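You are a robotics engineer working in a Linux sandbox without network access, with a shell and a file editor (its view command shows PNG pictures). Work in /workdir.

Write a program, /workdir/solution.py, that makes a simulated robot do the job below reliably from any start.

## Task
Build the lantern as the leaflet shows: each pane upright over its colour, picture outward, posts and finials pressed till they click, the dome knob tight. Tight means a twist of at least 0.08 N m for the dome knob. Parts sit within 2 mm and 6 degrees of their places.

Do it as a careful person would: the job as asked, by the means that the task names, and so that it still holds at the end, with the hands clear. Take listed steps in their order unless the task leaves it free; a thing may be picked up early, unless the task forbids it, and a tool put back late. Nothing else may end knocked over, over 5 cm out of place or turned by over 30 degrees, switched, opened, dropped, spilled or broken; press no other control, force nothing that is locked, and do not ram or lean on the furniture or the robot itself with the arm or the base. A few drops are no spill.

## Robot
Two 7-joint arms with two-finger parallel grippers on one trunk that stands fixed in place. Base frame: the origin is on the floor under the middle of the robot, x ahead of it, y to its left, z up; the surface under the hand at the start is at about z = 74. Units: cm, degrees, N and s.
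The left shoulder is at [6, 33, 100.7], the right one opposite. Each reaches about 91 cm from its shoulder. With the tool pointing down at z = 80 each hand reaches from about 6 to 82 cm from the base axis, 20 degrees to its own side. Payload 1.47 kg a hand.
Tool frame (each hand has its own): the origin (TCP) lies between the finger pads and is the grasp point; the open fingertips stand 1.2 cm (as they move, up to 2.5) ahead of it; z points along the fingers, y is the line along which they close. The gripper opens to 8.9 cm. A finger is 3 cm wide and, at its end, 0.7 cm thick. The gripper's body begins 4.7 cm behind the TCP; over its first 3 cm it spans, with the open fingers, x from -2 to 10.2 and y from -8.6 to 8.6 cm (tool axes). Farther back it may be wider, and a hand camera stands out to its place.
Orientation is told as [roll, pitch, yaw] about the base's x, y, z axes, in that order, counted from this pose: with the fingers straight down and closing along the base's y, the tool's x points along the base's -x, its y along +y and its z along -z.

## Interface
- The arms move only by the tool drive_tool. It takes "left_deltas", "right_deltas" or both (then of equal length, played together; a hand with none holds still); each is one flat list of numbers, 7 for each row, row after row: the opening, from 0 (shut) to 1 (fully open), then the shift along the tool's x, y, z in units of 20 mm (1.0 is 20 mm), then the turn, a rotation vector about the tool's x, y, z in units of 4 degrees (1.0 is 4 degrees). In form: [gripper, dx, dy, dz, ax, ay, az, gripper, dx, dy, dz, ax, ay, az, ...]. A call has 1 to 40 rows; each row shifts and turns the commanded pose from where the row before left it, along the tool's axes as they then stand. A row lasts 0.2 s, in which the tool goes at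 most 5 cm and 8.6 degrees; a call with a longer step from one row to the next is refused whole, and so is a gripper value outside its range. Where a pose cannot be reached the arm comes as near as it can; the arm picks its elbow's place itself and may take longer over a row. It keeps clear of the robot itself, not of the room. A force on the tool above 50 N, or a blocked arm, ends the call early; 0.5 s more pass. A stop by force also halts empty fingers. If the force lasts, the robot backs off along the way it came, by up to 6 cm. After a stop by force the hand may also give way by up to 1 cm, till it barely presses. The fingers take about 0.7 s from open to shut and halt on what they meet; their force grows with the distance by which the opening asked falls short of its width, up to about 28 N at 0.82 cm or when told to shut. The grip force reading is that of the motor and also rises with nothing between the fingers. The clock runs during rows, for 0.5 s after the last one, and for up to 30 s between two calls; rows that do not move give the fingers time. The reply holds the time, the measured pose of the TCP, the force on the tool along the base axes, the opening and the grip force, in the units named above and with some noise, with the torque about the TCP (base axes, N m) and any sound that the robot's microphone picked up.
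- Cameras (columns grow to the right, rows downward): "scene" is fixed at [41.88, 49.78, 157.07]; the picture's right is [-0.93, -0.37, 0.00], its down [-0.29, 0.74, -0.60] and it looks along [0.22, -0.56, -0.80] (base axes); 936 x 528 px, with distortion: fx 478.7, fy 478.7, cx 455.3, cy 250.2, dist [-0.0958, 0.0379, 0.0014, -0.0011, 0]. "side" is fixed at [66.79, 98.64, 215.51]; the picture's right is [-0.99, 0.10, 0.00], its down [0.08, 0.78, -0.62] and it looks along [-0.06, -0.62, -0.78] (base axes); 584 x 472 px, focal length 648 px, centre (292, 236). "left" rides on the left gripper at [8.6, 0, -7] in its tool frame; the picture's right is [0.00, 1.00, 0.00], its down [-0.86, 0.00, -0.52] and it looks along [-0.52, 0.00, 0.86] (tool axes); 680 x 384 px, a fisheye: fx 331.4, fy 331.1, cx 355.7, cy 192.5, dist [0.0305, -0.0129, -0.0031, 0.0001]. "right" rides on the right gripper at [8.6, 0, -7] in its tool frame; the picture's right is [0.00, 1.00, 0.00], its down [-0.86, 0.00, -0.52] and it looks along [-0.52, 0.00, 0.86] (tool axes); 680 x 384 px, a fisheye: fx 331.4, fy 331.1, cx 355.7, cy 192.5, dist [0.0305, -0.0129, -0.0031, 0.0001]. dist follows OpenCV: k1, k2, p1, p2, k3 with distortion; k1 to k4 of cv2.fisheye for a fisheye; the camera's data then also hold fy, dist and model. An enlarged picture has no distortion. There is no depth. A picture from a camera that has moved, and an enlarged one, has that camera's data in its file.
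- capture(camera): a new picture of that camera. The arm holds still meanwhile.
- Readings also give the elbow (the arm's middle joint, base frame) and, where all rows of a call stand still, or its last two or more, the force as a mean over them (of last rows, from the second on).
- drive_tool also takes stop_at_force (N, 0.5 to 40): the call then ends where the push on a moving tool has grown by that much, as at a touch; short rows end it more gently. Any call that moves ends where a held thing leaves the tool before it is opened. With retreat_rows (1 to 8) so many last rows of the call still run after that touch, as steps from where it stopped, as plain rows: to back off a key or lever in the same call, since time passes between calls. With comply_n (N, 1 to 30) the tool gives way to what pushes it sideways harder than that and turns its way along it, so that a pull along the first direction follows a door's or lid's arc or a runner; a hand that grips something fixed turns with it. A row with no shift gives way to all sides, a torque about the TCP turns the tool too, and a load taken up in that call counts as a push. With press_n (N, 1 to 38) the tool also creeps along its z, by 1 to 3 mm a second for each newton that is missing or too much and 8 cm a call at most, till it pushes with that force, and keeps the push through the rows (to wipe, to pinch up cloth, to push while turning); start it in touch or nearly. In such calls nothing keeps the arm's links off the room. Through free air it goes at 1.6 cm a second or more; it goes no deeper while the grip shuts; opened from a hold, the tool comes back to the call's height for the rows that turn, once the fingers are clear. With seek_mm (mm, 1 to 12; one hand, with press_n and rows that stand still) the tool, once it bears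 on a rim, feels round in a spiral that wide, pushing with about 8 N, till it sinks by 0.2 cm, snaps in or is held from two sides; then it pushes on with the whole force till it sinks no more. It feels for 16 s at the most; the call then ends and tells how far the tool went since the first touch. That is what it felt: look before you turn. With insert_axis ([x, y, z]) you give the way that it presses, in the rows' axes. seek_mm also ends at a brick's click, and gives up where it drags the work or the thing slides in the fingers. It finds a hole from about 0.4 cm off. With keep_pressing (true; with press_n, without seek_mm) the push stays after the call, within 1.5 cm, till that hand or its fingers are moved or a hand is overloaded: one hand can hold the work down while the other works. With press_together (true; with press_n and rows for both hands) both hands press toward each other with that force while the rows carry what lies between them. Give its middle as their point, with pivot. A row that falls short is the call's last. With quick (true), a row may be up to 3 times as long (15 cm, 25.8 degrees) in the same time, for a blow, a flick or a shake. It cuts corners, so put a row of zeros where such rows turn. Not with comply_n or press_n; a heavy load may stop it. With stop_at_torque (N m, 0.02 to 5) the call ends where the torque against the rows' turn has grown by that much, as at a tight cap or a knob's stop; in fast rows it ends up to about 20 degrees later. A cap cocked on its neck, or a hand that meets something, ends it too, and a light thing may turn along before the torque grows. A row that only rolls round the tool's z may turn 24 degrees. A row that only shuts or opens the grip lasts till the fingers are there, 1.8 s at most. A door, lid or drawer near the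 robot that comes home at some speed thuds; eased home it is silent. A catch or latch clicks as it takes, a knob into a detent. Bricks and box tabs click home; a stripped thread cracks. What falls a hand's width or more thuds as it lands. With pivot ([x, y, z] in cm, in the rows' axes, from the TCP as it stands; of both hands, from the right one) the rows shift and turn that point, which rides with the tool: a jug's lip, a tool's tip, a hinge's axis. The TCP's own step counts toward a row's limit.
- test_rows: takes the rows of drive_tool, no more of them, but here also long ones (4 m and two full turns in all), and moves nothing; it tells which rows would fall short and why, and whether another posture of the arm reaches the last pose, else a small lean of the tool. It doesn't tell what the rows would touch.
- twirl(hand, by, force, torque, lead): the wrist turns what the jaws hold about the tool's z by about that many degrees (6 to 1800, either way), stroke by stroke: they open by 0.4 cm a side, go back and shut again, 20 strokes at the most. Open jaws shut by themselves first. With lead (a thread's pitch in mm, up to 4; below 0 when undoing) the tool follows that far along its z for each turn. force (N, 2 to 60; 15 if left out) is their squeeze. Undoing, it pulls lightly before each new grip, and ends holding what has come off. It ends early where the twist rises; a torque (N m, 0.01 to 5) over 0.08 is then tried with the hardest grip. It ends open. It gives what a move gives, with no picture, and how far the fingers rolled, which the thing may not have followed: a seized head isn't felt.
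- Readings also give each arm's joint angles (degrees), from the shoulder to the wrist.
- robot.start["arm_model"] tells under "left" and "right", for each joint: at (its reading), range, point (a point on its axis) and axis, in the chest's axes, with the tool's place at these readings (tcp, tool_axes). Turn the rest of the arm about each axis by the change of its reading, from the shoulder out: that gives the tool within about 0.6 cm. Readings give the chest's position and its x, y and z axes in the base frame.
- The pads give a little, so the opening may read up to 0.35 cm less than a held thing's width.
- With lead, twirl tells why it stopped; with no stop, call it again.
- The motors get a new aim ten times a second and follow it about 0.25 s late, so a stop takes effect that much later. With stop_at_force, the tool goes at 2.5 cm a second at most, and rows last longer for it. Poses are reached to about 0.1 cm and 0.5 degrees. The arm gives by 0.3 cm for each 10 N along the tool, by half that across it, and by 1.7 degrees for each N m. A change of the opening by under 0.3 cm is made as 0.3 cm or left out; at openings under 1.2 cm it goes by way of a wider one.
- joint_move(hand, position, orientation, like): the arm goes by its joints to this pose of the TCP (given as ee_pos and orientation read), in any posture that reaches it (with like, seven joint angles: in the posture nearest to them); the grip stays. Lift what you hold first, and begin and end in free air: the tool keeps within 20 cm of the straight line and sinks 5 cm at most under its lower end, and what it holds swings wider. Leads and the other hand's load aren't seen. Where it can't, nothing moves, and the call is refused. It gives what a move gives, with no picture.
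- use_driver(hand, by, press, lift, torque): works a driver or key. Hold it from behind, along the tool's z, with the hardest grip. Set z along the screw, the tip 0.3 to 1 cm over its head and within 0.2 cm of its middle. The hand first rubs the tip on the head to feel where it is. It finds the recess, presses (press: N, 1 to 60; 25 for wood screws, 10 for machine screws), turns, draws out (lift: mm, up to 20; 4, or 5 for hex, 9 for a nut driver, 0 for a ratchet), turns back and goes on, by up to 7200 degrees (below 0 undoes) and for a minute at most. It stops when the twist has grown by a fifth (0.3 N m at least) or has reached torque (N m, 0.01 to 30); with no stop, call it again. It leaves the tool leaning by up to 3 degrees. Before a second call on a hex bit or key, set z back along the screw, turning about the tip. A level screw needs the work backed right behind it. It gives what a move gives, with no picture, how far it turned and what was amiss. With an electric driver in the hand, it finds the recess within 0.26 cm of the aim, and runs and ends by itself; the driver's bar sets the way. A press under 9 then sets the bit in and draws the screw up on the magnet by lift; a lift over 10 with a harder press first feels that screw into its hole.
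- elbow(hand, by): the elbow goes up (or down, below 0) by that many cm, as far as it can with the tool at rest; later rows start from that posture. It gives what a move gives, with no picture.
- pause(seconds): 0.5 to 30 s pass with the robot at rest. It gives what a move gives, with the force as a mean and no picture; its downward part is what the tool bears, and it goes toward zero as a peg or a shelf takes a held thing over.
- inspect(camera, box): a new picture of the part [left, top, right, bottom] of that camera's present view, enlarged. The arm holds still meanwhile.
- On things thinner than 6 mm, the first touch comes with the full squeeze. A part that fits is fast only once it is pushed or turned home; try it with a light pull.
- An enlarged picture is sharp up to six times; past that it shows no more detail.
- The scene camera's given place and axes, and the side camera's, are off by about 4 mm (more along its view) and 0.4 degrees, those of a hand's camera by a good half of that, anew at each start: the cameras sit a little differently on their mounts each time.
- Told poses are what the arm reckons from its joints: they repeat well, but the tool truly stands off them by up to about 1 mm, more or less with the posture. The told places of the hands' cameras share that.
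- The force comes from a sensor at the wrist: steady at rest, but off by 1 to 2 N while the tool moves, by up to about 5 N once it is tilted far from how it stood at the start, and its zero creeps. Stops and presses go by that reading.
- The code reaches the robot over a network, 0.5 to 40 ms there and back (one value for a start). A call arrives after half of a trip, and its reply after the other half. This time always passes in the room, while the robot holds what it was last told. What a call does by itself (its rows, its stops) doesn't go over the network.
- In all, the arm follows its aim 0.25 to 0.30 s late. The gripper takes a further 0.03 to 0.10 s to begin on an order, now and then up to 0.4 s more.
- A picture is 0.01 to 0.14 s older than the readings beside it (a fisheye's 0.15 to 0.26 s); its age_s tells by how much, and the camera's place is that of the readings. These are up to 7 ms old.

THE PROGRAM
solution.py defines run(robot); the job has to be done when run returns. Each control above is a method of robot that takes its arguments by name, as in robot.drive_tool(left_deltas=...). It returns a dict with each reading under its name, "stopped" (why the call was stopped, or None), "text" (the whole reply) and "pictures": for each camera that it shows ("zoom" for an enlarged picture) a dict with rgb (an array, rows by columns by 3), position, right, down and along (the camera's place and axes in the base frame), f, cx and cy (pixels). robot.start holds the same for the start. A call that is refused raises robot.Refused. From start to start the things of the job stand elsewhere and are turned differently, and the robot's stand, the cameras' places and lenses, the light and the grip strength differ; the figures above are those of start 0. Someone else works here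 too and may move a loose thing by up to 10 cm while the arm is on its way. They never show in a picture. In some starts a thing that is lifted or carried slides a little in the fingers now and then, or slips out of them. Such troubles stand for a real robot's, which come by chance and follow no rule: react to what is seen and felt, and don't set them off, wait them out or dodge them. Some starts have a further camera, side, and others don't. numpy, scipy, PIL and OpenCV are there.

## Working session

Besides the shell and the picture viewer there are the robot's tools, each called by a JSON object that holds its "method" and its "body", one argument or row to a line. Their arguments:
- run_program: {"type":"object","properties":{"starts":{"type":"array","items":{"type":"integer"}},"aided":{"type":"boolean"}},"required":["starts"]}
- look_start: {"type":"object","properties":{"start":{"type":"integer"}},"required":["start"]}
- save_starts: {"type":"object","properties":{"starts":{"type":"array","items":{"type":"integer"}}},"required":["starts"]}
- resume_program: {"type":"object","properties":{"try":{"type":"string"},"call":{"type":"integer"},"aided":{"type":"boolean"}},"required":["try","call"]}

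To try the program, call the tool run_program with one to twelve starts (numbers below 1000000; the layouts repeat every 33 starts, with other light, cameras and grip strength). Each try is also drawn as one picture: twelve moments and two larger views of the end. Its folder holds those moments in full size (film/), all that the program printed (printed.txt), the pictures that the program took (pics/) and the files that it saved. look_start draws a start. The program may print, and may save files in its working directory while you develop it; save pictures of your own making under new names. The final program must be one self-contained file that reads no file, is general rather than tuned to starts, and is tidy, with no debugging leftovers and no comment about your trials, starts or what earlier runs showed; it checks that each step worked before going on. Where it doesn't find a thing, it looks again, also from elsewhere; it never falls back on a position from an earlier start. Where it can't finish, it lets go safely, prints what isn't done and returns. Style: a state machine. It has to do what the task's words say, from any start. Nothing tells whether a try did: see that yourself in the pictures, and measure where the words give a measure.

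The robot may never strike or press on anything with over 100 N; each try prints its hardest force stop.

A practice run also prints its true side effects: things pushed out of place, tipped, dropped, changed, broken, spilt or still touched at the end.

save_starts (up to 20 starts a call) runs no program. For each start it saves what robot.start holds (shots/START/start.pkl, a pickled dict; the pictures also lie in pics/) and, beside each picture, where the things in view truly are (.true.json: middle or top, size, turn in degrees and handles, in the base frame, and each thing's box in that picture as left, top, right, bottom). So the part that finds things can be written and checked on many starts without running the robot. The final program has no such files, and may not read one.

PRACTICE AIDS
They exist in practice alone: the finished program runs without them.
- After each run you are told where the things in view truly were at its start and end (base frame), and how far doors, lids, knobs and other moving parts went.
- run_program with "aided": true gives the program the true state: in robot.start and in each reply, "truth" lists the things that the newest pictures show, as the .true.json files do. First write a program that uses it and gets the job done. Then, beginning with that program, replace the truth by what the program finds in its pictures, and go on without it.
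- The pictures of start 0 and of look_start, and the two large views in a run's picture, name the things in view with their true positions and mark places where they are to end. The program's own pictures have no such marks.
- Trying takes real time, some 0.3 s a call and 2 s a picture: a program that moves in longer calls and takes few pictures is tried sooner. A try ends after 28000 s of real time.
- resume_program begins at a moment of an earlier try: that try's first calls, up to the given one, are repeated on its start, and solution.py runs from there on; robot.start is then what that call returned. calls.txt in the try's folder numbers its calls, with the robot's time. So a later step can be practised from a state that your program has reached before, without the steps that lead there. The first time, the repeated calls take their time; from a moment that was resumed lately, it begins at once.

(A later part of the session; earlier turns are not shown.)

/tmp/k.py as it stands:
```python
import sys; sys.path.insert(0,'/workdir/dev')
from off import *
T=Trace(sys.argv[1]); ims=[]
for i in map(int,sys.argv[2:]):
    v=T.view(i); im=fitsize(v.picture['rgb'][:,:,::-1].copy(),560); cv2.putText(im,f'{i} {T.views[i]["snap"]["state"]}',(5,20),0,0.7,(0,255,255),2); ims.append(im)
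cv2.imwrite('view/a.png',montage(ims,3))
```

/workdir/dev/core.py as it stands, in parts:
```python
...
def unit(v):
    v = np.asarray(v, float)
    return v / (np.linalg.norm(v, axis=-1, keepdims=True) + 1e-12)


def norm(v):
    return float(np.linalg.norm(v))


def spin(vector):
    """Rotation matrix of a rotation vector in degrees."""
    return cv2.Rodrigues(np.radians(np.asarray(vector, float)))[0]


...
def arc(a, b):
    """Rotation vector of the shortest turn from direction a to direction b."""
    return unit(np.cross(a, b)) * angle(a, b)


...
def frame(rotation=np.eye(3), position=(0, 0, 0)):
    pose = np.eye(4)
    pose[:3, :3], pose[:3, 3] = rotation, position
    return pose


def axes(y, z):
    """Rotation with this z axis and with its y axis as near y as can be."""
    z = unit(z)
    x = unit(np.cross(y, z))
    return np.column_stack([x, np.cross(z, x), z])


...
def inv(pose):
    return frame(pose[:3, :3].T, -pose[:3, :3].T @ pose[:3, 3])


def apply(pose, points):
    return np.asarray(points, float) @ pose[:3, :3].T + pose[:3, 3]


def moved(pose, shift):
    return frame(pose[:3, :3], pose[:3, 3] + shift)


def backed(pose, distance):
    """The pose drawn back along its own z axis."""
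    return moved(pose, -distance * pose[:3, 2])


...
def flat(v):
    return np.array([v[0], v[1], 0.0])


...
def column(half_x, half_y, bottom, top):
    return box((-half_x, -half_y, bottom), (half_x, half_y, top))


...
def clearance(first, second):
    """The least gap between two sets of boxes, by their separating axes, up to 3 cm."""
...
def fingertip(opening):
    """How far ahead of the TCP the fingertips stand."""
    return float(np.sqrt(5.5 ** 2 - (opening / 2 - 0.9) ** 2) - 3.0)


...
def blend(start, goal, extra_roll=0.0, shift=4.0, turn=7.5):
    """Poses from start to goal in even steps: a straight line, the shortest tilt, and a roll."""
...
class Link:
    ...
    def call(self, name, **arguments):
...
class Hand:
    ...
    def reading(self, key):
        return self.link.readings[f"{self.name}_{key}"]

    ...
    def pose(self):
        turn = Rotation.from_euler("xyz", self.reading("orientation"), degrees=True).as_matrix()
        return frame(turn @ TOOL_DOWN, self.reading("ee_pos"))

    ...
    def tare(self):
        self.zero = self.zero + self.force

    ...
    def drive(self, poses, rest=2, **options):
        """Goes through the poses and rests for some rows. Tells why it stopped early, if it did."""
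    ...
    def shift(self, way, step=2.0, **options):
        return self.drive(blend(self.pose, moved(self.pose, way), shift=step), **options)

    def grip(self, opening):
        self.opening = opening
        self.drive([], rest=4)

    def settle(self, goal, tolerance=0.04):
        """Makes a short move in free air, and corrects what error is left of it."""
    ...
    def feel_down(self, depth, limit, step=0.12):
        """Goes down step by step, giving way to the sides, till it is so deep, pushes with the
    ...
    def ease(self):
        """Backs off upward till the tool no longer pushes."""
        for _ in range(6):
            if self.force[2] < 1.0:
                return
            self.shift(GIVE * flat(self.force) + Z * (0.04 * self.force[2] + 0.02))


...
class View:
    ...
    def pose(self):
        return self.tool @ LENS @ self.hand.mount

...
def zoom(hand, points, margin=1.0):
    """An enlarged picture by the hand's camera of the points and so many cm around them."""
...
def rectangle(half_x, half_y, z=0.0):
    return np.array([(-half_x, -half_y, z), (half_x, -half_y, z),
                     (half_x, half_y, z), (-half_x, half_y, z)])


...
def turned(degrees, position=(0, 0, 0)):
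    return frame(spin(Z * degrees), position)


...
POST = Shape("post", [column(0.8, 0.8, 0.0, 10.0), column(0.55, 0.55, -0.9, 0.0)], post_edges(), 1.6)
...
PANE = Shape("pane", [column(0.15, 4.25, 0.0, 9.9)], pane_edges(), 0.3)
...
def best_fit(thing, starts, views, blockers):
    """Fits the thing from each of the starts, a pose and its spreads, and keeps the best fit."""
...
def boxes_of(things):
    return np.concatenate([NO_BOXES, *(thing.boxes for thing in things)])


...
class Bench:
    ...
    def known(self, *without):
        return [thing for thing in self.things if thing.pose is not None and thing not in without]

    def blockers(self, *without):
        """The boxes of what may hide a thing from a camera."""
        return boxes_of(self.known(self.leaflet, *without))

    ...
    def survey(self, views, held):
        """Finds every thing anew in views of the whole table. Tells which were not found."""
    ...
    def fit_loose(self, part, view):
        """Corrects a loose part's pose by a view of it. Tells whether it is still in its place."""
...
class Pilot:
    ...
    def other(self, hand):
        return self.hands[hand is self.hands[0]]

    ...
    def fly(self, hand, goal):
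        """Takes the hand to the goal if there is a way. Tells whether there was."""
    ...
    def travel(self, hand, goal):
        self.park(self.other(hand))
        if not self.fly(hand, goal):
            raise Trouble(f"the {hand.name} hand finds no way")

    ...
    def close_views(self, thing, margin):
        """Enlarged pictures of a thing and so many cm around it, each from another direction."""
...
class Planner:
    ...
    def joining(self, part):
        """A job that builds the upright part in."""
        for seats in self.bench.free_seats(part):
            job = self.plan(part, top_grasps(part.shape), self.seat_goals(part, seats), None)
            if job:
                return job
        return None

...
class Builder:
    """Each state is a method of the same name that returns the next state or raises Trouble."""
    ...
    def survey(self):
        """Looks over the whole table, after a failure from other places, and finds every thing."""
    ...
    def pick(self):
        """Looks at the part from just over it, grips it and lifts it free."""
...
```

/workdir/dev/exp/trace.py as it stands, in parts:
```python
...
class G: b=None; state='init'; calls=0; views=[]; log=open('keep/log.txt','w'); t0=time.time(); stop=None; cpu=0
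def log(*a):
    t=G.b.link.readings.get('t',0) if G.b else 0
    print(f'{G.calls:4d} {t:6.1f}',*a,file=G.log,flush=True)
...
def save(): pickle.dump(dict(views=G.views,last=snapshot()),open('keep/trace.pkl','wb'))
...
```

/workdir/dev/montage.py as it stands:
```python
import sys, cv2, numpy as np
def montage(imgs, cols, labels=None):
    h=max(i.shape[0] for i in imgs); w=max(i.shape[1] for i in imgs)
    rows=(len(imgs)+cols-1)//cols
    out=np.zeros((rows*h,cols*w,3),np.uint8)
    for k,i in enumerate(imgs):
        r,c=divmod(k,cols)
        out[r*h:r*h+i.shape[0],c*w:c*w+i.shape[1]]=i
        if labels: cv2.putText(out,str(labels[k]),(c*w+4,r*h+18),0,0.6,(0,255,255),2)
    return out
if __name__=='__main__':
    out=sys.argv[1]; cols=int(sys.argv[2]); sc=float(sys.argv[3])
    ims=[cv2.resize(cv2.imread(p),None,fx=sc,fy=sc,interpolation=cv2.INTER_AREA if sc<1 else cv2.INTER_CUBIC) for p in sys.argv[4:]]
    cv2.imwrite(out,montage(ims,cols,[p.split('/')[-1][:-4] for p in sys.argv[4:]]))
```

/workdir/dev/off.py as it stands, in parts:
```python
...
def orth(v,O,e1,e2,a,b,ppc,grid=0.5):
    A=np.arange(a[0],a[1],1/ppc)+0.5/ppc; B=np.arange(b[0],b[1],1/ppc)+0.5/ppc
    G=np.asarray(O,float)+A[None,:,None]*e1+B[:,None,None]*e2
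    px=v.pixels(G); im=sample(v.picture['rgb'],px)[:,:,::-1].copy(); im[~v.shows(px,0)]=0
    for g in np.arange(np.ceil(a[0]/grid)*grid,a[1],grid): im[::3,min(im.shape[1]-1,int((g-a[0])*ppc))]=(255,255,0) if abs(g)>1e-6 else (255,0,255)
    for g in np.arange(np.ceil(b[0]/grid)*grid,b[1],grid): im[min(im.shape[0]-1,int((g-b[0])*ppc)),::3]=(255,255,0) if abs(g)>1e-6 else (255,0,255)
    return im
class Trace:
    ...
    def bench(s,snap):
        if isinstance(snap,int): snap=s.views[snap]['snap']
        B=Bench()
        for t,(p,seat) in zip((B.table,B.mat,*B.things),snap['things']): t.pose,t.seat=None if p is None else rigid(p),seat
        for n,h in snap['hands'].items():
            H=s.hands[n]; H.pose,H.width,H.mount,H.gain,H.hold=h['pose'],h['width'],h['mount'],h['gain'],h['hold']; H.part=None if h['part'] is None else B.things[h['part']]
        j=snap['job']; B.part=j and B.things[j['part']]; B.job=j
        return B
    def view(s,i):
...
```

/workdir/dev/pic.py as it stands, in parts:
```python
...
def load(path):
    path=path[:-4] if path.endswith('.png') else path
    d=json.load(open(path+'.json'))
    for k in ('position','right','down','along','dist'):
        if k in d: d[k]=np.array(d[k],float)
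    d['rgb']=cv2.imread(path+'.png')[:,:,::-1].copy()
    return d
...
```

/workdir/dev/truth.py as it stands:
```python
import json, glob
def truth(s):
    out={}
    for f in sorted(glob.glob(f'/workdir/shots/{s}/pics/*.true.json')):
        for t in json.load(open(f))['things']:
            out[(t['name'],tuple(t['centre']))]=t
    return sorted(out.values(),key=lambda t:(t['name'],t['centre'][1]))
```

```bash
cd /workdir; for s in 333 360; do grep "fly" runs/024_start$s/keep/log.txt | grep "lean 2[5-9] cam -1[0-9][0-9]\|lean 2[5-9] cam 1[0-9][0-9]" | cut -c1-140 | head -14; done; python3 - <<'E'
import pickle
d=pickle.load(open('/workdir/shots/0/start.pkl','rb'))
for k in ('left','right'): print(d['arm_model'][k]['range'], d['arm_model'][k]['at'])
E
```

```text
   5   11.1    fly left True [ 33.9  30.9 113.3] lean 26 cam 123 [-32. -48.   8. 132.  32.  92.  98.] slack 28.2
  16   30.3    fly right True [ 33.9 -30.9 113.3] lean 26 cam -123 [  2. -48. -10. 134.  15.  83. 116.] slack 28.2
  44   86.0    fly left True [ 33.9  31.9 113.3] lean 26 cam 123 [-32. -47.   7. 132.  30.  92.  97.] slack 28.0
  66  150.3    fly right True [ 33.9 -30.  113.3] lean 26 cam -123 [-10. -49.  -2. 134.  22.  84. 111.] slack 28.4
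 130  255.8    fly left True [ 33.9  32.  113.3] lean 26 cam 123 [-18. -47.  -1. 133.  25.  87. 104.] slack 28.0
 270  441.2    fly right True [ 33.9 -29.9 113.3] lean 26 cam -123 [-52. -52.  18. 131.  40. 101.  90.] slack 28.4
 285  485.9    fly left True [ 33.9  31.9 113.3] lean 26 cam 123 [-21. -47.   1. 133.  26.  88. 103.] slack 28.0
 311  523.2    fly right True [ 33.9 -29.9 113.3] lean 26 cam -123 [-50. -52.  17. 132.  40. 100.  91.] slack 28.4
 334  556.2    fly left True [ 33.9  32.  113.3] lean 26 cam 123 [-23. -46.   2. 132.  26.  89. 102.] slack 28.0
 490  783.6    fly right True [ 33.9 -29.9 113.3] lean 26 cam -123 [-147.   57.  156.  135.   -3.   79.  138.] slack 28.4
 697 1071.9    fly left True [ 33.9  31.9 113.3] lean 26 cam 123 [ -83.   94.  152.  128.  -47.  112. -174.] slack 28.0
 799 1227.2    fly right True [ 33.9 -29.9 113.3] lean 26 cam -123 [-141.   59.  153.  135.   -8.   80.  144.] slack 28.4
 888 1377.1    fly left True [ 33.9  31.9 113.3] lean 26 cam 123 [ -4. -48.  -9. 133.  17.  84. 112.] slack 28.0
1001 1552.8    fly right True [ 33.9 -30.  113.3] lean 26 cam -123 [-145.   58.  154.  135.   -5.   79.  139.] slack 28.4
   5   11.1    fly left True [ 33.9  30.9 113.3] lean 26 cam 123 [-33. -48.   9. 132.  32.  92.  98.] slack 28.2
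  16   30.4    fly right True [ 33.9 -30.9 113.3] lean 26 cam -123 [  1. -49. -10. 134.  16.  83. 117.] slack 28.2
  44   86.5    fly left True [ 38.9  37.  113.3] lean 26 cam 123 [-32. -34.   5. 125.  28.  88.  94.] slack 24.4
  67  154.0    fly right True [ 38.9 -24.9 113.3] lean 26 cam -123 [  5. -40.  -4. 131.  20.  75. 122.] slack 26.8
 128  256.7    fly left True [ 38.9  37.  113.3] lean 26 cam 123 [-19. -34.  -4. 125.  23.  85.  99.] slack 24.4
 166  320.1    fly right True [ 38.9 -24.9 113.3] lean 26 cam -123 [-28. -42.  17. 129.  36.  84. 107.] slack 26.8
 186  349.3    fly left True [ 38.8  37.  113.3] lean 26 cam 123 [-20. -34.  -4. 125.  24.  85.  98.] slack 24.4
 274  476.3    fly right True [ 38.9 -24.9 113.3] lean 26 cam -123 [-36. -44.  21. 128.  39.  88. 104.] slack 26.8
 293  504.2    fly left True [ 38.9  37.  113.3] lean 26 cam 123 [-20. -34.  -4. 124.  23.  85.  99.] slack 24.4
 346  580.2    fly right True [ 38.8 -24.9 113.3] lean 26 cam -123 [ -74.   87.  145.  126.  -53.  103. -170.] slack 26.8
 524  839.6    fly left True [ 38.8  36.9 113.3] lean 26 cam 123 [-148.   47.  145.  127.   -4.   79.  126.] slack 24.5
 628 1003.6    fly right True [ 38.8 -24.9 113.3] lean 26 cam -123 [ -80.   83.  143.  127.  -49.   98. -174.] slack 26.8
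 657 1054.1    fly left True [ 38.9  36.9 113.3] lean 26 cam 123 [-150.   46.  146.  126.   -3.   79.  125.] slack 24.5
 719 1152.5    fly right True [ 38.7 -25.  113.3] lean 26 cam -123 [-47. -48.  26. 128.  45.  93.  99.] slack 26.8
[[-175.0, 175.0], [-116.0, 118.0], [-175.0, 175.0], [-3.0, 181.0], [-175.0, 175.0], [-95.0, 178.0], [-175.0, 175.0]] [60.42, -19.39, -20.94, 115.51, -6.87, 82.73, -138.51]
[[-175.0, 175.0], [-116.0, 118.0], [-175.0, 175.0], [-3.0, 181.0], [-175.0, 175.0], [-95.0, 178.0], [-175.0, 175.0]] [-64.99, 31.66, 90.49, 104.37, -32.45, 77.98, -146.98]
```

```bash
cd /workdir; ls -la dev dev/exp; cat dev/build.py; cat dev/plantest.py; grep -l "resume" dev/exp/* | head
```

```text
dev:
total 156
drwxr-xr-x 4 agent agent  4096 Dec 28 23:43 .
drwxr-xr-x 8 agent agent  4096 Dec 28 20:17 ..
-rw-r--r-- 1 agent agent   400 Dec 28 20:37 build.py
-rw-r--r-- 1 agent agent 10817 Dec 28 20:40 calib2.pkl
-rw-r--r-- 1 agent agent 88480 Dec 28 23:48 core.py
-rw-r--r-- 1 agent agent   503 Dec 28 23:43 edit.py
drwxr-xr-x 2 agent agent  4096 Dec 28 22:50 exp
-rw-r--r-- 1 agent agent  1518 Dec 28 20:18 lib0.py
-rw-r--r-- 1 agent agent   737 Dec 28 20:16 montage.py
-rw-r--r-- 1 agent agent  4674 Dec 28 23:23 off.py
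-rw-r--r-- 1 agent agent  1413 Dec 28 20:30 pic.py
-rw-r--r-- 1 agent agent  5359 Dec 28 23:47 plantest.py
drwxr-xr-x 2 agent agent  4096 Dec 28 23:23 src
-rw-r--r-- 1 agent agent   284 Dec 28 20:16 truth.py

dev/exp:
total 64
drwxr-xr-x 2 agent agent 4096 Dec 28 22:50 .
drwxr-xr-x 4 agent agent 4096 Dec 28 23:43 ..
-rw-r--r-- 1 agent agent 1271 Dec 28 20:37 calib.py
-rw-r--r-- 1 agent agent 1014 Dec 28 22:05 dbg.py
-rw-r--r-- 1 agent agent 2490 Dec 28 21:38 gather.py
-rw-r--r-- 1 agent agent 1580 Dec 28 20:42 geom.py
-rw-r--r-- 1 agent agent   36 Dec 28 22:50 limit.py
-rw-r--r-- 1 agent agent 1168 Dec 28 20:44 phys1.py
-rw-r--r-- 1 agent agent 1698 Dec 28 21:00 phys2.py
-rw-r--r-- 1 agent agent 2271 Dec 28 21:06 phys3.py
-rw-r--r-- 1 agent agent 1038 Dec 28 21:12 phys4.py
-rw-r--r-- 1 agent agent  871 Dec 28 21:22 phys5.py
-rw-r--r-- 1 agent agent   54 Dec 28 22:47 surveyonly.py
-rw-r--r-- 1 agent agent 1064 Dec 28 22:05 t1.py
-rw-r--r-- 1 agent agent 4273 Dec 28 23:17 trace.py
"""python3 dev/build.py [experiment.py]: joins dev/src/*.py (and an experiment) into solution.py"""
import glob, sys
text=''.join(open(f).read() for f in sorted(glob.glob('/workdir/dev/src/*.py')))
open('/workdir/dev/core.py','w').write(text)
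for extra in sys.argv[1:]:
    text+='\n\n'+open(extra).read()
open('/workdir/solution.py','w').write(text.rstrip()+'\n')
compile(text,'solution.py','exec')
"""offline: plan every step of every layout with true poses and a kinematic stand-in for the robot"""
import sys; sys.path.insert(0,'/workdir/dev')
from off import *
from truth import truth
import core
class Fake:
    class Refused(Exception): pass
    def __init__(s,n):
        s.start=pickle.load(open(f'/workdir/shots/{n}/start.pkl','rb')); s.r=dict(s.start); s.hands={}; s.tests=0
    def capture(s,camera): return s.r
    def walk(s,kw):
        (k,rows),=[(k,v) for k,v in kw.items() if k.endswith('deltas')]
        h=s.hands[k[:-7]]; p=h.pose; q=h.joints; worst=0; ok=True
        for r in np.reshape(rows,(-1,7)):
            goal=p@frame(spin(r[4:]*4),r[1:4]*2)
            for g in blend(p,goal,shift=8,turn=20):
                q2=h.chain.solve(g,q)
                if q2 is None: ok=False
                else: q=q2
                if abs(q[6])>195: ok=False
            p=goal
        return h,p,q,r[0],ok
    def drive_tool(s,**kw):
        h,p,q,o,ok=s.walk(kw)
        s.r=dict(s.r); n=h.name
        s.r[n+'_ee_pos']=p[:3,3]; s.r[n+'_orientation']=Rotation.from_matrix(p[:3,:3]@TOOL_DOWN).as_euler('xyz',degrees=True); s.r[n+'_joint angles']=q
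        s.r[n+'_finger_gap']=o*8.9; s.r['stopped']=None
        return s.r
    def test_rows(s,**kw):
        s.tests+=1
        return {'text':'ok' if s.walk(kw)[-1] else 'fall short'}
def setup(n):
    F=Fake(n); link=Link(F); B=Bench(); P=Pilot(link,B); F.hands={h.name:h for h in P.hands}
    T=truth(n); g=[t for t in T if t['name']=='green pane'][0]['centre']; b=np.array([round(g[0]+11.2),round(g[1]-16.3),74.8])
    B.base.pose=turned(0,b); B.mat.pose=turned(0,b+[-2.5,0,-0.8]); B.leaflet.pose=turned(0,b+[17,0,-0.8])
    B.racks[0].pose=turned(0,b+[10,-21.5,0]); B.racks[1].pose=turned(0,b+[-11,21.5,0]); B.racks[2].pose=turned(0,b+[5,21.5,0])
    posts=iter(B.posts); fin=iter(B.finials); rng=np.random.default_rng(n)
    for t in T:
        c=np.array(t['centre']); nm=t['name']
        if nm=='grooved post': next(posts).pose=turned(0,(*c[:2],76.3))
        elif nm.endswith('pane'): B.panes[nm.split()[0]].pose=turned(180,(*c[:2],75.4))
        elif nm=='lantern roof': B.roof.pose=turned(t['yaw'],(*c[:2],74.8))
        elif nm in('corner finial','dome knob','battery tea light'):
            th={'d':B.knob,'b':B.tea_light}.get(nm[0]) or next(fin)
            R=spin(Z*(t['yaw']+rng.choice([0,90,180,270])))@spin(Y*t['tilt'])
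            th.pose=frame(R,c-R@Z*t['size'][2]/2); B.tidy(th)
    return F,link,B,P,Planner(P,B),b
def describe(job,b):
    t=job.part.pose@inv(job.grasp.hold); g=job.goal@inv(job.grasp.hold)
    return f"{job.hand.name[0].upper()}[{angle(t[:3,2],-Z):.0f}°/{heading(t[:3,0]):.0f}>{angle(g[:3,2],-Z):.0f}°/{heading(g[:3,0]):.0f} c{job.grasp.cost:.1f}]"
def do(job,P,B):
    h=job.hand; h.opening=job.grasp.opening
    P.travel(h,backed(job.part.pose@inv(job.grasp.hold),APPROACH))
    how=HANDLING[job.part.shape.name]
    h.opening=job.grasp.width; h.drive(blend(h.pose,moved(job.part.pose@inv(job.grasp.hold),Z*how.lift)))
    h.part,h.hold=job.part,job.grasp.hold; job.part.pose=h.pose@h.hold
    P.travel(h,moved(job.goal,Z*(3 if job.seat is None else how.enter+HOVER))@inv(h.hold))
    h.part=None; h.opening=job.grasp.opening; job.part.pose=job.goal
    h.drive(blend(h.pose,backed(moved(job.goal,Z*how.rest)@inv(job.grasp.hold),APPROACH)))
    if job.seat is not None: job.part.seat=job.seat
    elif job.part.shape is PANE: pass
    elif not job.part.lies: job.part.pose=levelled(job.goal,74.8)
    else: B.tidy(job.part)
if __name__=='__main__':
  for n in map(int,sys.argv[1:]):
    F,link,B,P,pl,b=setup(n); out=[]; t0=time.time()
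    try:
        for step in B.steps:
            if step is B.posts:
                for small in (*B.finials,B.knob):
                    if pl.hemmed_in(small):
                        j=pl.moving(small); out.append(f'clear{(small.middle-b)[:2].round(0)}'+(describe(j,b)+str((j.goal[:3,3]-b)[:2].round(0)) if j else 'NONE'))
                        if j: do(j,P,B)
            for part in sorted(step,key=lambda p:norm(flat(p.middle))):
                for k in range(5):
                    t1=time.time()
                    j=pl.standing_up(part) if part.lies else pl.joining(part); kind='up' if part.lies else part.shape.name[:4]
                    if not j and (part.shape.profile or part.shape is PANE): j=pl.moving(part); kind='MOVE'+str((part.middle-b).round(0))
                    if not j: out.append('NONE:'+part.shape.name+str((part.middle-b).round(0))); break
                    if kind not in('up',) and (j.grasp.cost>0.1 or 'MOVE' in kind) or j.grasp.cost>1.2 or time.time()-t1>4: out.append(kind+describe(j,b)+(f'{time.time()-t1:.0f}s' if time.time()-t1>4 else ''))
                    do(j,P,B)
                    if j.seat is not None:
                        if HANDLING[part.shape.name].fastened:
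                            gs=list(top_grasps(KNOB,[0]) if part is B.knob else pressing_grasps(part.shape)); r=next(pl.grips(part,gs,0.25),None)
                            if r is None: out.append('NOFASTEN')
                            elif r[1].cost>0: out.append(f'press{r[1].cost*5:.0f}')
                        break
    except Trouble as e: out.append(f'TROUBLE {e} {part.shape.name} {describe(j,b)}')
    print(n,b[:2],f'{time.time()-t0:.0f}s',F.tests,' '.join(out),flush=True)
```

```bash
cd /workdir; cat > dev/exp/edge.py <<'E'
def truth_of(b,name):
    b.link.call('capture',camera='scene'); r=b.link.call('capture',camera='left')
    return [t for t in r['truth'] if t['name']==name]
def experiment(b):
    B,P,pl=b.bench,b.pilot,b.planner; G.b=b
    b.survey(); pane=B.panes['green']
    b.job=pl.joining(pane); b.pick(); h=b.job.hand
    obst=boxes_of(B.known(pane))
    spots=[(clearance(turned(a,s)@column(5.5,6,0,5)[None],obst)-0.02*norm(s-(45,5,75)),a,s) for a in (0,90) for s in apply(B.mat.pose,[(x,y,0.8) for x in range(-11,12) for y in range(-20,29)])]
    c,a,s=max(spots,key=lambda x:x[0]); log('spot',c,a,s)
    goal=turned(a+180,s+Z*1.0)@turned(0,(4.95,0,0))@frame(spin(Y*-30))
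    if not P.fly(h,goal@inv(h.hold)):
        goal=turned(a,s+Z*1.0)@turned(0,(4.95,0,0))@frame(spin(Y*-30)); P.travel(h,goal@inv(h.hold))
    h.tare(); h.feel_down(1.5,1.5); h.part=None; h.grip(8.9); h.drive(blend(h.pose,backed(h.pose,7)),rest=4); h.shift(Z*6)
    pane.pose=frame(spin(arc(goal[:3,2],unit(flat(goal[:3,2]))))@goal[:3,:3],(*goal[:2,3],B.mat_top+0.15))
    log('truth',truth_of(b,'green pane'),pane.middle)
    views=list(itertools.islice(P.close_views(pane,3.0),2))
    log('support',best_fit(pane,[(pane.pose,(0.1,1,1,8,1,1))],views,B.blockers(pane)),pane.middle,pane.tilt)
    log('truth',truth_of(b,'green pane'))
    up=np.sign(pane.pose[2,0])
    for waist in (4.5,):
        tool=frame(axes(pane.pose[:3,1],-Z),apply(pane.pose,Z*waist)); 
        if tool[:3,0]@pane.pose[:3,2]>0: tool=tool@turned(180)
        tool[2,3]=B.mat_top+fingertip(8.9); h.opening=8.9
        P.travel(h,backed(tool,6)); v=zoom(h,pane.corners,1.5); p0=pane.pose; log(B.fit_loose(pane,v)); tool=moved(tool,flat(pane.middle-apply(p0,PANE.middle)))
        h.settle(backed(tool,0.7)); zoom(h,pane.corners,1.5); h.tare(); h.feel_down(1.2,2.0); log('z',h.pose[2,3]-tool[2,3]); h.ease(); log('z',h.pose[2,3]-tool[2,3],h.force)
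        h.grip(0.0); log('grip force',h.reading('gripper_force')); zoom(h,pane.corners,1.5)
        h.shift(Z*3,step=0.6); log(h.width,h.force,truth_of(b,'green pane'))
        h.shift(Z*12,step=1.5); log(h.width,truth_of(b,'green pane'))
        t=h.pose
        for r in ((-45,0,0),(0,-45,0),(0,0,0)):
            h.drive(blend(h.pose,frame(spin(r)@t[:3,:3],t[:3,3])),rest=4); log(r,h.width,h.pose[:3,3],truth_of(b,'green pane')); zoom(P.other(h),apply(h.pose,rectangle(8,8)),2)
def run(robot):
    try: experiment(Builder(robot))
    except Exception: log(traceback.format_exc())
    finally: save()
E
python3 dev/build.py dev/exp/trace.py dev/exp/edge.py
```

```text
(no output)
```

{"method": "run_program", "body": {
  "starts": [2,5],
  "aided": true
}}

```text
start 2: the program ran to its end; ended at 174 s after 89 calls; force stops 0; side effects: none; picture: runs/025_start2/film.png
truly, at the start (base frame, cm): battery tea light middle [65.9, 3.5, 76.6], turned -121.0 degrees; blue pane middle [58.8, 12.3, 80.3], turned -90.0 degrees; green pane middle [42.8, 12.3, 80.3], turned -90.0 degrees; yellow pane middle [58.8, 22.7, 80.3], turned -90.0 degrees; red pane middle [42.8, 22.7, 80.3], turned -90.0 degrees; lantern roof middle [52.0, -30.2, 77.6], turned -90.0 degrees; grooved post middle [64.0, -17.7, 80.8], turned -90.0 degrees; grooved post middle [64.0, -22.9, 80.8], turned -90.0 degrees; grooved post middle [64.0, -28.1, 80.8], turned -90.0 degrees; grooved post middle [64.0, -33.3, 80.8], turned -90.0 degrees; corner finial middle [63.7, -1.2, 75.7], turned 61.0 degrees; corner finial middle [37.6, -3.1, 75.7], turned 49.0 degrees; corner finial middle [37.0, -37.0, 75.7], turned -28.0 degrees; corner finial middle [39.2, -19.2, 75.7], turned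 85.0 degrees; dome knob middle [43.4, -18.4, 76.2], turned -74.0 degrees; front pane rack middle [43.0, 17.5, 75.9], turned -90.0 degrees
truly, at the end (base frame, cm): battery tea light middle [65.9, 3.5, 76.6], turned -121.0 degrees; blue pane middle [58.8, 12.3, 80.3], turned -90.0 degrees; green pane middle [53.7, -16.9, 74.9], turned 1.0 degrees; yellow pane middle [58.8, 22.7, 80.3], turned -90.0 degrees; red pane middle [42.8, 22.7, 80.3], turned -90.0 degrees; lantern roof middle [52.0, -30.2, 77.6], turned -90.0 degrees; grooved post middle [64.0, -17.7, 80.8], turned -90.0 degrees; grooved post middle [64.0, -22.9, 80.8], turned -90.0 degrees; grooved post middle [64.0, -28.1, 80.8], turned -90.0 degrees; grooved post middle [64.0, -33.3, 80.8], turned -90.0 degrees; corner finial middle [63.7, -1.2, 75.7], turned 61.0 degrees; corner finial middle [37.6, -3.1, 75.7], turned 49.0 degrees; corner finial middle [37.0, -37.0, 75.7], turned -28.0 degrees; corner finial middle [39.2, -19.2, 75.7], turned 85.0 degrees; dome knob middle [43.4, -18.4, 76.2], turned -74.0 degrees; post rack middle [64.0, -25.5, 75.5], turned -90.0 degrees

start 5: the program ran to its end; ended at 212 s after 123 calls; force stops 0; side effects: ln green pane is still touched; picture: runs/025_start5/film.png
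truly, at the start (base frame, cm): battery tea light middle [42.2, 9.6, 76.6], turned -21.0 degrees; blue pane middle [63.8, 22.3, 80.3], turned -90.0 degrees; green pane middle [47.8, 22.3, 80.3], turned -90.0 degrees; yellow pane middle [63.8, 32.7, 80.3], turned -90.0 degrees; red pane middle [47.8, 32.7, 80.3], turned -90.0 degrees; lantern roof middle [57.0, -20.2, 77.6], turned -90.0 degrees; grooved post middle [69.0, -7.7, 80.8], turned -90.0 degrees; grooved post middle [69.0, -12.9, 80.8], turned -90.0 degrees; grooved post middle [69.0, -18.1, 80.8], turned -90.0 degrees; grooved post middle [69.0, -23.3, 80.8], turned -90.0 degrees; corner finial middle [71.0, 1.0, 75.7], turned -31.0 degrees; corner finial middle [48.4, 10.9, 75.7], turned 17.0 degrees; corner finial middle [48.5, 3.7, 75.7], turned 15.0 degrees; corner finial middle [59.6, -6.3, 75.7], turned -38.0 degrees; dome knob middle [48.0, -6.9, 76.2], turned 29.0 degrees; front pane rack middle [48.0, 27.5, 75.9], turned -90.0 degrees
truly, at the end (base frame, cm): battery tea light middle [42.2, 9.6, 76.6], turned -21.0 degrees; blue pane middle [63.8, 22.3, 80.3], turned -90.0 degrees; green pane middle [57.4, 18.9, 90.2], turned 90.0 degrees; yellow pane middle [63.8, 32.7, 80.3], turned -90.0 degrees; red pane middle [47.8, 32.7, 80.3], turned -90.0 degrees; lantern roof middle [57.0, -20.2, 77.6], turned -90.0 degrees; grooved post middle [69.0, -7.7, 80.8], turned -90.0 degrees; grooved post middle [69.0, -12.9, 80.8], turned -90.0 degrees; grooved post middle [69.0, -18.1, 80.8], turned -90.0 degrees; grooved post middle [69.0, -23.3, 80.8], turned -90.0 degrees; corner finial middle [71.0, 1.0, 75.7], turned -31.0 degrees; corner finial middle [48.4, 10.9, 75.7], turned 17.0 degrees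; corner finial middle [48.5, 3.7, 75.7], turned 15.0 degrees; corner finial middle [59.6, -6.3, 75.7], turned -38.0 degrees; dome knob middle [48.0, -6.9, 76.2], turned 29.0 degrees; back pane rack middle [64.0, 27.5, 75.9], turned -90.0 degrees
```

```bash
cd /workdir; for s in 2 5; do sed -n '/spot/,$p' runs/025_start$s/keep/log.txt | cut -c1-260; done
```

```text
  65  139.7 spot 0.8272473403861649 90 [ 53.57 -17.02  74.8 ]
  67  145.7    fly right True [ 53.5 -17.6  83.4] lean 30 cam -180 [-125.  -29.  150.  107.  -14.   62. -145.] slack 16.8
  76  156.0    feel 1.50 left 0.47 z 82.59 force [-0.2  0.2  2.8] aside [0.05 0.  ] calls 9
  77  158.1    grip 8.90 -> 8.89 [-0.1  0.1  0.8]
  81  161.4 truth [{'name': 'green pane', 'centre': [53.7, -16.9, 74.9], 'size': [8.5, 0.3, 9.9], 'yaw': 1.0, 'tilt': 90, 'foot_top_z': [74.8, 75.1]}] [ 53.57 -17.02  74.95]
  83  164.8    fly right True [ 50.2 -15.1  88.4] lean 0 cam 150 [-124.   -9.  145.  123.    6.   50. -132.] slack 22.9
  84  164.8    view 16 right f=750
  86  173.4    fly right True [ 53.6 -20.9  88.4] lean 0 cam -90 [-109.  -19.  120.  119.   21.   54.   89.] slack 21.6
  87  173.4    view 17 right f=858
  87  173.4 support 0.48064898321513744 [ 53.69 -16.93  75.01] 90.36599178570559
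  89  173.4 truth [{'name': 'green pane', 'centre': [53.7, -16.9, 74.9], 'size': [8.5, 0.3, 9.9], 'yaw': 1.0, 'tilt': 90, 'foot_top_z': [74.8, 75.1]}]
  89  173.4    fly right False [ 53.7 -17.4  82. ] lean 0 cam -89 [-109.  -19.  120.  119.   21.   54.   89.] slack 21.9
  89  173.4 Traceback (most recent call last):
  File "solution.py", line 2016, in run
    try: experiment(Builder(robot))
         ~~~~~~~~~~^^^^^^^^^^^^^^^^
  File "solution.py", line 2007, in experiment
    P.travel(h,backed(tool,6)); v=zoom(h,pane.corners,1.5); p0=pane.pose; log(B.fit_loose(pane,v)); tool=moved(tool,flat(pane.middle-apply(p0,PANE.middle)))
    ~~~~~~~~^^^^^^^^^^^^^^^^^^
  File "solution.py", line 1313, in travel
    raise Trouble(f"the {hand.name} hand finds no way")
<run_path>.Trouble: the right hand finds no way

  68  150.5 spot -0.8759046824328667 0 [56.46 18.03 74.85]
  68  150.5    fly left False [55.9 18.1 83.3] lean 30 cam 90 [-76. -13.  90. 135.  14.  44.  95.] slack 7.1
  70  159.0    fly left True [57.  18.  83.3] lean 30 cam -90 [-22.  18.  36. 131. -74.  16. -11.] slack 30.1
  73  162.4    feel 1.50 left 1.31 z 83.05 force [-0.5  0.   2.7] aside [ 0.02 -0.01] calls 3
  74  164.4    grip 8.90 -> 8.85 [-0.3 -0.1  0.7]
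  78  167.7 truth [{'name': 'green pane', 'centre': [57.5, 18.9, 75.3], 'size': [8.5, 0.3, 9.9], 'yaw': 90.0, 'tilt': 94, 'foot_top_z': [74.8, 75.8]}] [56.46 18.03 75.  ]
  80  171.1    fly left True [54.5 14.7 88.4] lean 0 cam -120 [-18.  19.  42. 113. -15.  54. -88.] slack 18.9
  81  171.1    view 16 left f=736
  83  175.7    fly left True [59.8 16.1 88.4] lean 0 cam -30 [ -4.  24.  24. 101. -12.  57.  -5.] slack 14.6
  84  175.7    view 17 left f=746
  84  175.7 support 0.4233432076011356 [56.44 18.85 74.82] 94.43718749241785
  86  175.7 truth [{'name': 'green pane', 'centre': [57.5, 18.9, 75.3], 'size': [8.5, 0.3, 9.9], 'yaw': 90.0, 'tilt': 94, 'foot_top_z': [74.8, 75.8]}]
  88  179.1    fly left True [56.9 18.8 82.1] lean 0 cam -1 [ -2.  23.  18. 113. -10.  45.  22.] slack 19.3
  89  179.1    view 18 left f=582
  89  179.1    fit pane x1 support 0.39 [ 0.01 -0.05 -0.01] [ 1.3 -0.3  0.5]
  89  179.1 True
  94  185.6    view 19 left f=418
 102  194.8    feel 1.20 left 0.45 z 75.97 force [-1.   0.2  4. ] aside [ 0.01 -0.02] calls 8
 102  194.8 z -0.0825025240493602
 103  196.0 z -0.06250252404936418 [ 0.41 -0.16  0.81]
 104  197.8    grip 0.00 -> 8.47 [-0.3 -0.5  3.2]
 104  197.8 grip force 26.2
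 105  197.8    view 20 left f=393
 108  199.7 8.47 [ 0.01 -0.11 -0.46] [{'name': 'green pane', 'centre': [57.5, 19.0, 78.0], 'size': [8.5, 0.3, 9.9], 'yaw': 90.0, 'tilt': 94, 'foot_top_z': [77.6, 78.5]}]
 111  202.3 8.47 [{'name': 'green pane', 'centre': [57.4, 18.9, 90.1], 'size': [8.5, 0.3, 9.9], 'yaw': 90.0, 'tilt': 94, 'foot_top_z': [89.7, 90.6]}]
 114  205.1 (-45, 0, 0) 8.47 [56.89 18.81 90.95] [{'name': 'green pane', 'centre': [57.4, 18.2, 90.4], 'size': [8.5, 0.3, 9.9], 'yaw': 89.0, 'tilt': 93, 'foot_top_z': [87.0, 93.7]}]
 115  205.1    view 21 right f=1754
 118  209.4 (0, -45, 0) 8.47 [56.84 18.84 91.02] [{'name': 'green pane', 'centre': [57.9, 18.9, 90.8], 'size': [8.5, 0.3, 9.9], 'yaw': 90.0, 'tilt': 139, 'foot_top_z': [86.9, 94.6]}]
 119  209.4    view 22 right f=1756
 122  212.3 (0, 0, 0) 8.47 [56.81 18.82 91.  ] [{'name': 'green pane', 'centre': [57.4, 18.9, 90.2], 'size': [8.5, 0.3, 9.9], 'yaw': 90.0, 'tilt': 94, 'foot_top_z': [89.7, 90.7]}]
 123  212.3    view 23 right f=1576
```

```bash
cd /workdir; python3 /tmp/k.py runs/025_start5 16 17 18 19 20 21; cp view/a.png view/b.png;  python3 /tmp/k.py runs/025_start2 16 17; python3 - <<'E'
import cv2,sys; sys.path.insert(0,'/workdir/dev')
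from montage import montage
a=cv2.imread('/workdir/view/a.png'); b=cv2.imread('/workdir/view/b.png'); 
cv2.imwrite('/workdir/view/a.png',cv2.resize(montage([b,a],1)[:b.shape[0]+a.shape[0]+b.shape[0]-a.shape[0]],None,fx=0.75,fy=0.75,interpolation=cv2.INTER_AREA))
E
```

```text
(no output)
```

View /workdir/view/a.png

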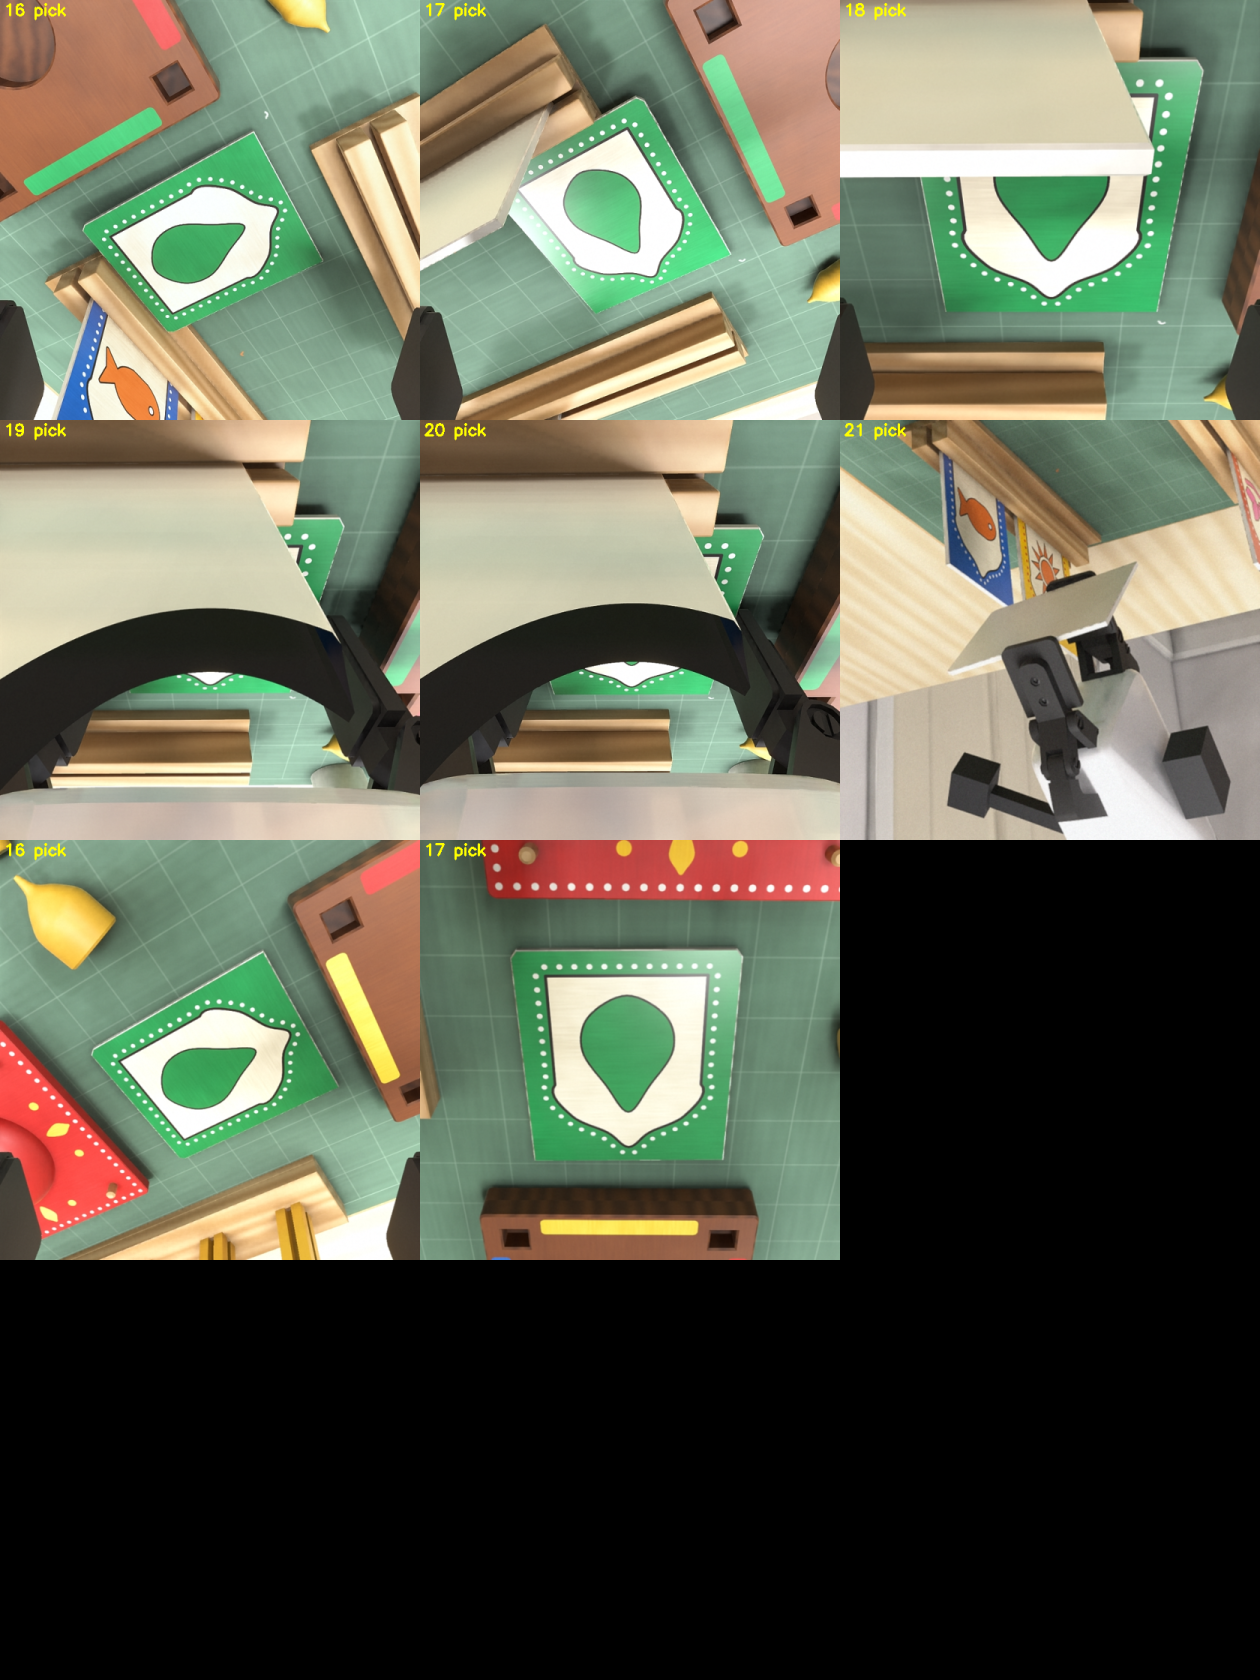

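```bash
cd /workdir; grep -B22 "TROUBLE the post does not go in" runs/024_start333/keep/log.txt | cut -c1-150; grep -B12 "TROUBLE the pane sticks" runs/024_start337/keep/log.txt | cut -c1-150; python3 - <<'E'
import re,glob,collections
D=collections.defaultdict(list); N=collections.defaultdict(list)
for f in glob.glob('/workdir/runs/024*/keep/log.txt'):
    part=None; feels=[]; st=None
    for l in open(f):
        m=re.search(r'PICK \[\d+s\] (.*) (left|right) ',l)
        if m: part=m.group(1)
        if ' JOIN ' in l: feels=[]; st='join'
        m=re.search(r'feel ([\d.]+) left ([-\d.]+)',l)
        if m and st=='join': feels.append(float(m.group(2)))
        if ' VERIFY ' in l: D[part].append(feels[-1]); N[part].append(len(feels)); st=None
for k in D: print(k,sorted(D[k]),collections.Counter(N[k]))
E
```

```text
 131  255.8 PICK [258s] post right seat [58.7  5.7 76.8] cost 0.0
 133  260.6    fly right True [ 64.  -12.6  91.1] lean 0 cam -90 [  5.  32.  19.  84. -11.  66. 116.] slack 8.8
 134  260.6    view 24 right f=766
 134  260.6    fit post x1 support 0.91 [ 0.03 -0.02  0.  ] [ 0.6 -0.  -0.2]
 137  266.9    grip 0.00 -> 1.60 [-0.1 -0.   0.3]
 138  268.5 JOIN [268s]
 140  274.1    fly right True [58.8  5.7 88.4] lean 1 cam 0 [ 16.  47.  34.  68. -25.  72.  48.] slack 5.3
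 141  274.1    view 25 right f=629
 142  274.1    view 26 left f=1979
 142  274.1    fit base x1 support 0.83 [0.03 0.   0.04] [ 0.1  0.4 -0.1]
 142  274.1    fit base x1 support 0.91 [0.04 0.08 0.12] [ 0.1 -0.2  0.2]
 142  274.1    fit post x2 support 0.83 [ 0.09  0.   -0.03] [ 0.1 -0.5  0. ]
 142  274.1    fit post x2 support 0.83 [ 0.09  0.   -0.03] [ 0.1 -0.5  0. ]
 152  287.1    feel 0.75 left 0.34 z 86.26 force [-1.  -1.2  4.8] aside [-0.03  0.  ] calls 6
 166  304.1    feel 0.75 left 0.21 z 86.26 force [-1.2 -1.1  5.2] aside [ 0.   -0.01] calls 7
 178  318.8    feel 0.75 left 0.28 z 86.29 force [ 0.7 -0.   4.6] aside [0.07 0.04] calls 6
 192  335.8    feel 0.75 left 0.23 z 86.27 force [-0.6  0.1  4.4] aside [-0.02  0.11] calls 6
 205  351.6    feel 0.75 left 0.26 z 86.27 force [-1.  -0.9  5. ] aside [ 0.04 -0.01] calls 6
 217  366.2    feel 0.75 left 0.49 z 86.46 force [-1.1 -1.1  4.9] aside [0.   0.02] calls 5
 229  380.9    feel 0.75 left 0.44 z 86.47 force [-1.  -1.   4.8] aside [0.02 0.03] calls 5
 241  395.6    feel 0.75 left 0.44 z 86.43 force [-1.3 -0.9  4.8] aside [0.02 0.01] calls 5
 255  412.5    feel 0.75 left 0.37 z 86.38 force [-1.  -1.2  5.3] aside [0.02 0.  ] calls 6
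 258  416.0 !! TROUBLE the post does not go in
 575  937.2    grip 0.00 -> 0.28 [-0.2 -0.2  0. ]
 576  939.0 JOIN [1042s]
 579  949.5    fly left True [64.1  1.2 97.2] lean 0 cam -179 [-138.  -45.  153.   54.   19.   84. -158.] slack 2.5
 580  949.5    view 69 left f=468
 581  949.5    view 70 right f=1336
 581  949.5    fit base x1 support 0.76 [-0.    0.03 -0.02] [ 0.  -0.1 -0.1]
 581  949.5    fit base x1 support 0.83 [0.01 0.   0.17] [ 0.1  0.1 -0. ]
 581  949.5    fit pane x2 support 0.57 [0.08 0.   0.33] [-0.4 -0.3 -0.4]
 581  949.5    fit pane x2 support 0.56 [0.08 0.   0.33] [-0.4 -0.3 -0.4]
 594  966.6    feel 1.10 left -0.05 z 94.89 force [-0.1  0.5  0.1] aside [0.   0.02] calls 10
 602  979.4    feel 8.60 left 0.13 z 86.42 force [-1.1  1.2  7.2] aside [ 0.04 -0.03] calls 8
 602  979.4    feel 0.98 left 0.98 z 86.42 force [-1.1  1.2  7.2] aside [0. 0.] calls 0
 602  979.4 !! TROUBLE the pane sticks on its way in
tea light [0.1, 0.14, 0.16, 0.2, 0.21, 0.24, 0.28, 0.29, 0.3, 0.32, 0.37] Counter({2: 11})
post [0.27, 0.27, 0.27, 0.28, 0.28, 0.28, 0.28, 0.29, 0.29, 0.29, 0.29, 0.29, 0.29, 0.29, 0.3, 0.3, 0.3, 0.3, 0.3, 0.3, 0.31, 0.31, 0.31, 0.31, 0.31, 0.32, 0.32, 0.32, 0.32, 0.32, 0.32, 0.32, 0.33, 0.33, 0.33, 0.33, 0.33, 0.34, 0.34, 0.34, 0.34, 0.34, 0.34] Counter({2: 38, 3: 3, 4: 1, 5: 1})
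pane [0.24, 0.25, 0.25, 0.26, 0.26, 0.26, 0.27, 0.27, 0.27, 0.27, 0.28, 0.28, 0.28, 0.29, 0.29, 0.3, 0.3, 0.3, 0.31, 0.31, 0.32, 0.32, 0.32, 0.32, 0.32, 0.32, 0.32, 0.33, 0.34, 0.34, 0.35, 0.35, 0.35, 0.37, 0.37, 0.4, 0.41] Counter({3: 32, 5: 4, 4: 1})
roof [0.32, 0.34, 0.34, 0.35, 0.37, 0.38, 0.4, 0.41, 0.42] Counter({2: 9})
finial [0.17, 0.19, 0.2, 0.22, 0.22, 0.23, 0.23, 0.24, 0.24, 0.25, 0.25, 0.25, 0.26, 0.26, 0.26, 0.26, 0.27, 0.27, 0.27, 0.27, 0.28, 0.28, 0.28, 0.29, 0.29, 0.29, 0.3, 0.3, 0.31, 0.32, 0.34, 0.36, 0.37, 0.39] Counter({2: 33, 6: 1})
dome knob [-0.04, -0.01, -0.0, 0.19, 0.2] Counter({2: 5})
```

```bash
cd /workdir; cat > /tmp/t4.py <<'E'
import sys; sys.path.insert(0,'/workdir/dev')
from off import *
ims=[]
T=Trace('runs/024_start333')
for i in (25,26,34,35):
    B=T.bench(i); v=T.view(i)
    if B.part.shape is not POST or not T.views[i]['snap']['state']=='join': continue
    p=B.part.pose; d=unit(flat(p[:3,3]-v.eye)); e1=np.cross(d,Z)
    ims.append(orth(v,p[:3,3],e1,-Z,(-2,2),(-2,2),90))
T=Trace('runs/025_start2'); v=T.view(17)
c=np.array([53.7,-16.9,75.1]); R=spin(Z*1.0)
ims.append(orth(v,c,R@X,R@-Y,(-5,5),(-5.5,5.5),60,1.0))
cv2.imwrite('view/a.png',montage(ims,5))
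E
python3 /tmp/t4.py
```

```text
(no output)
```

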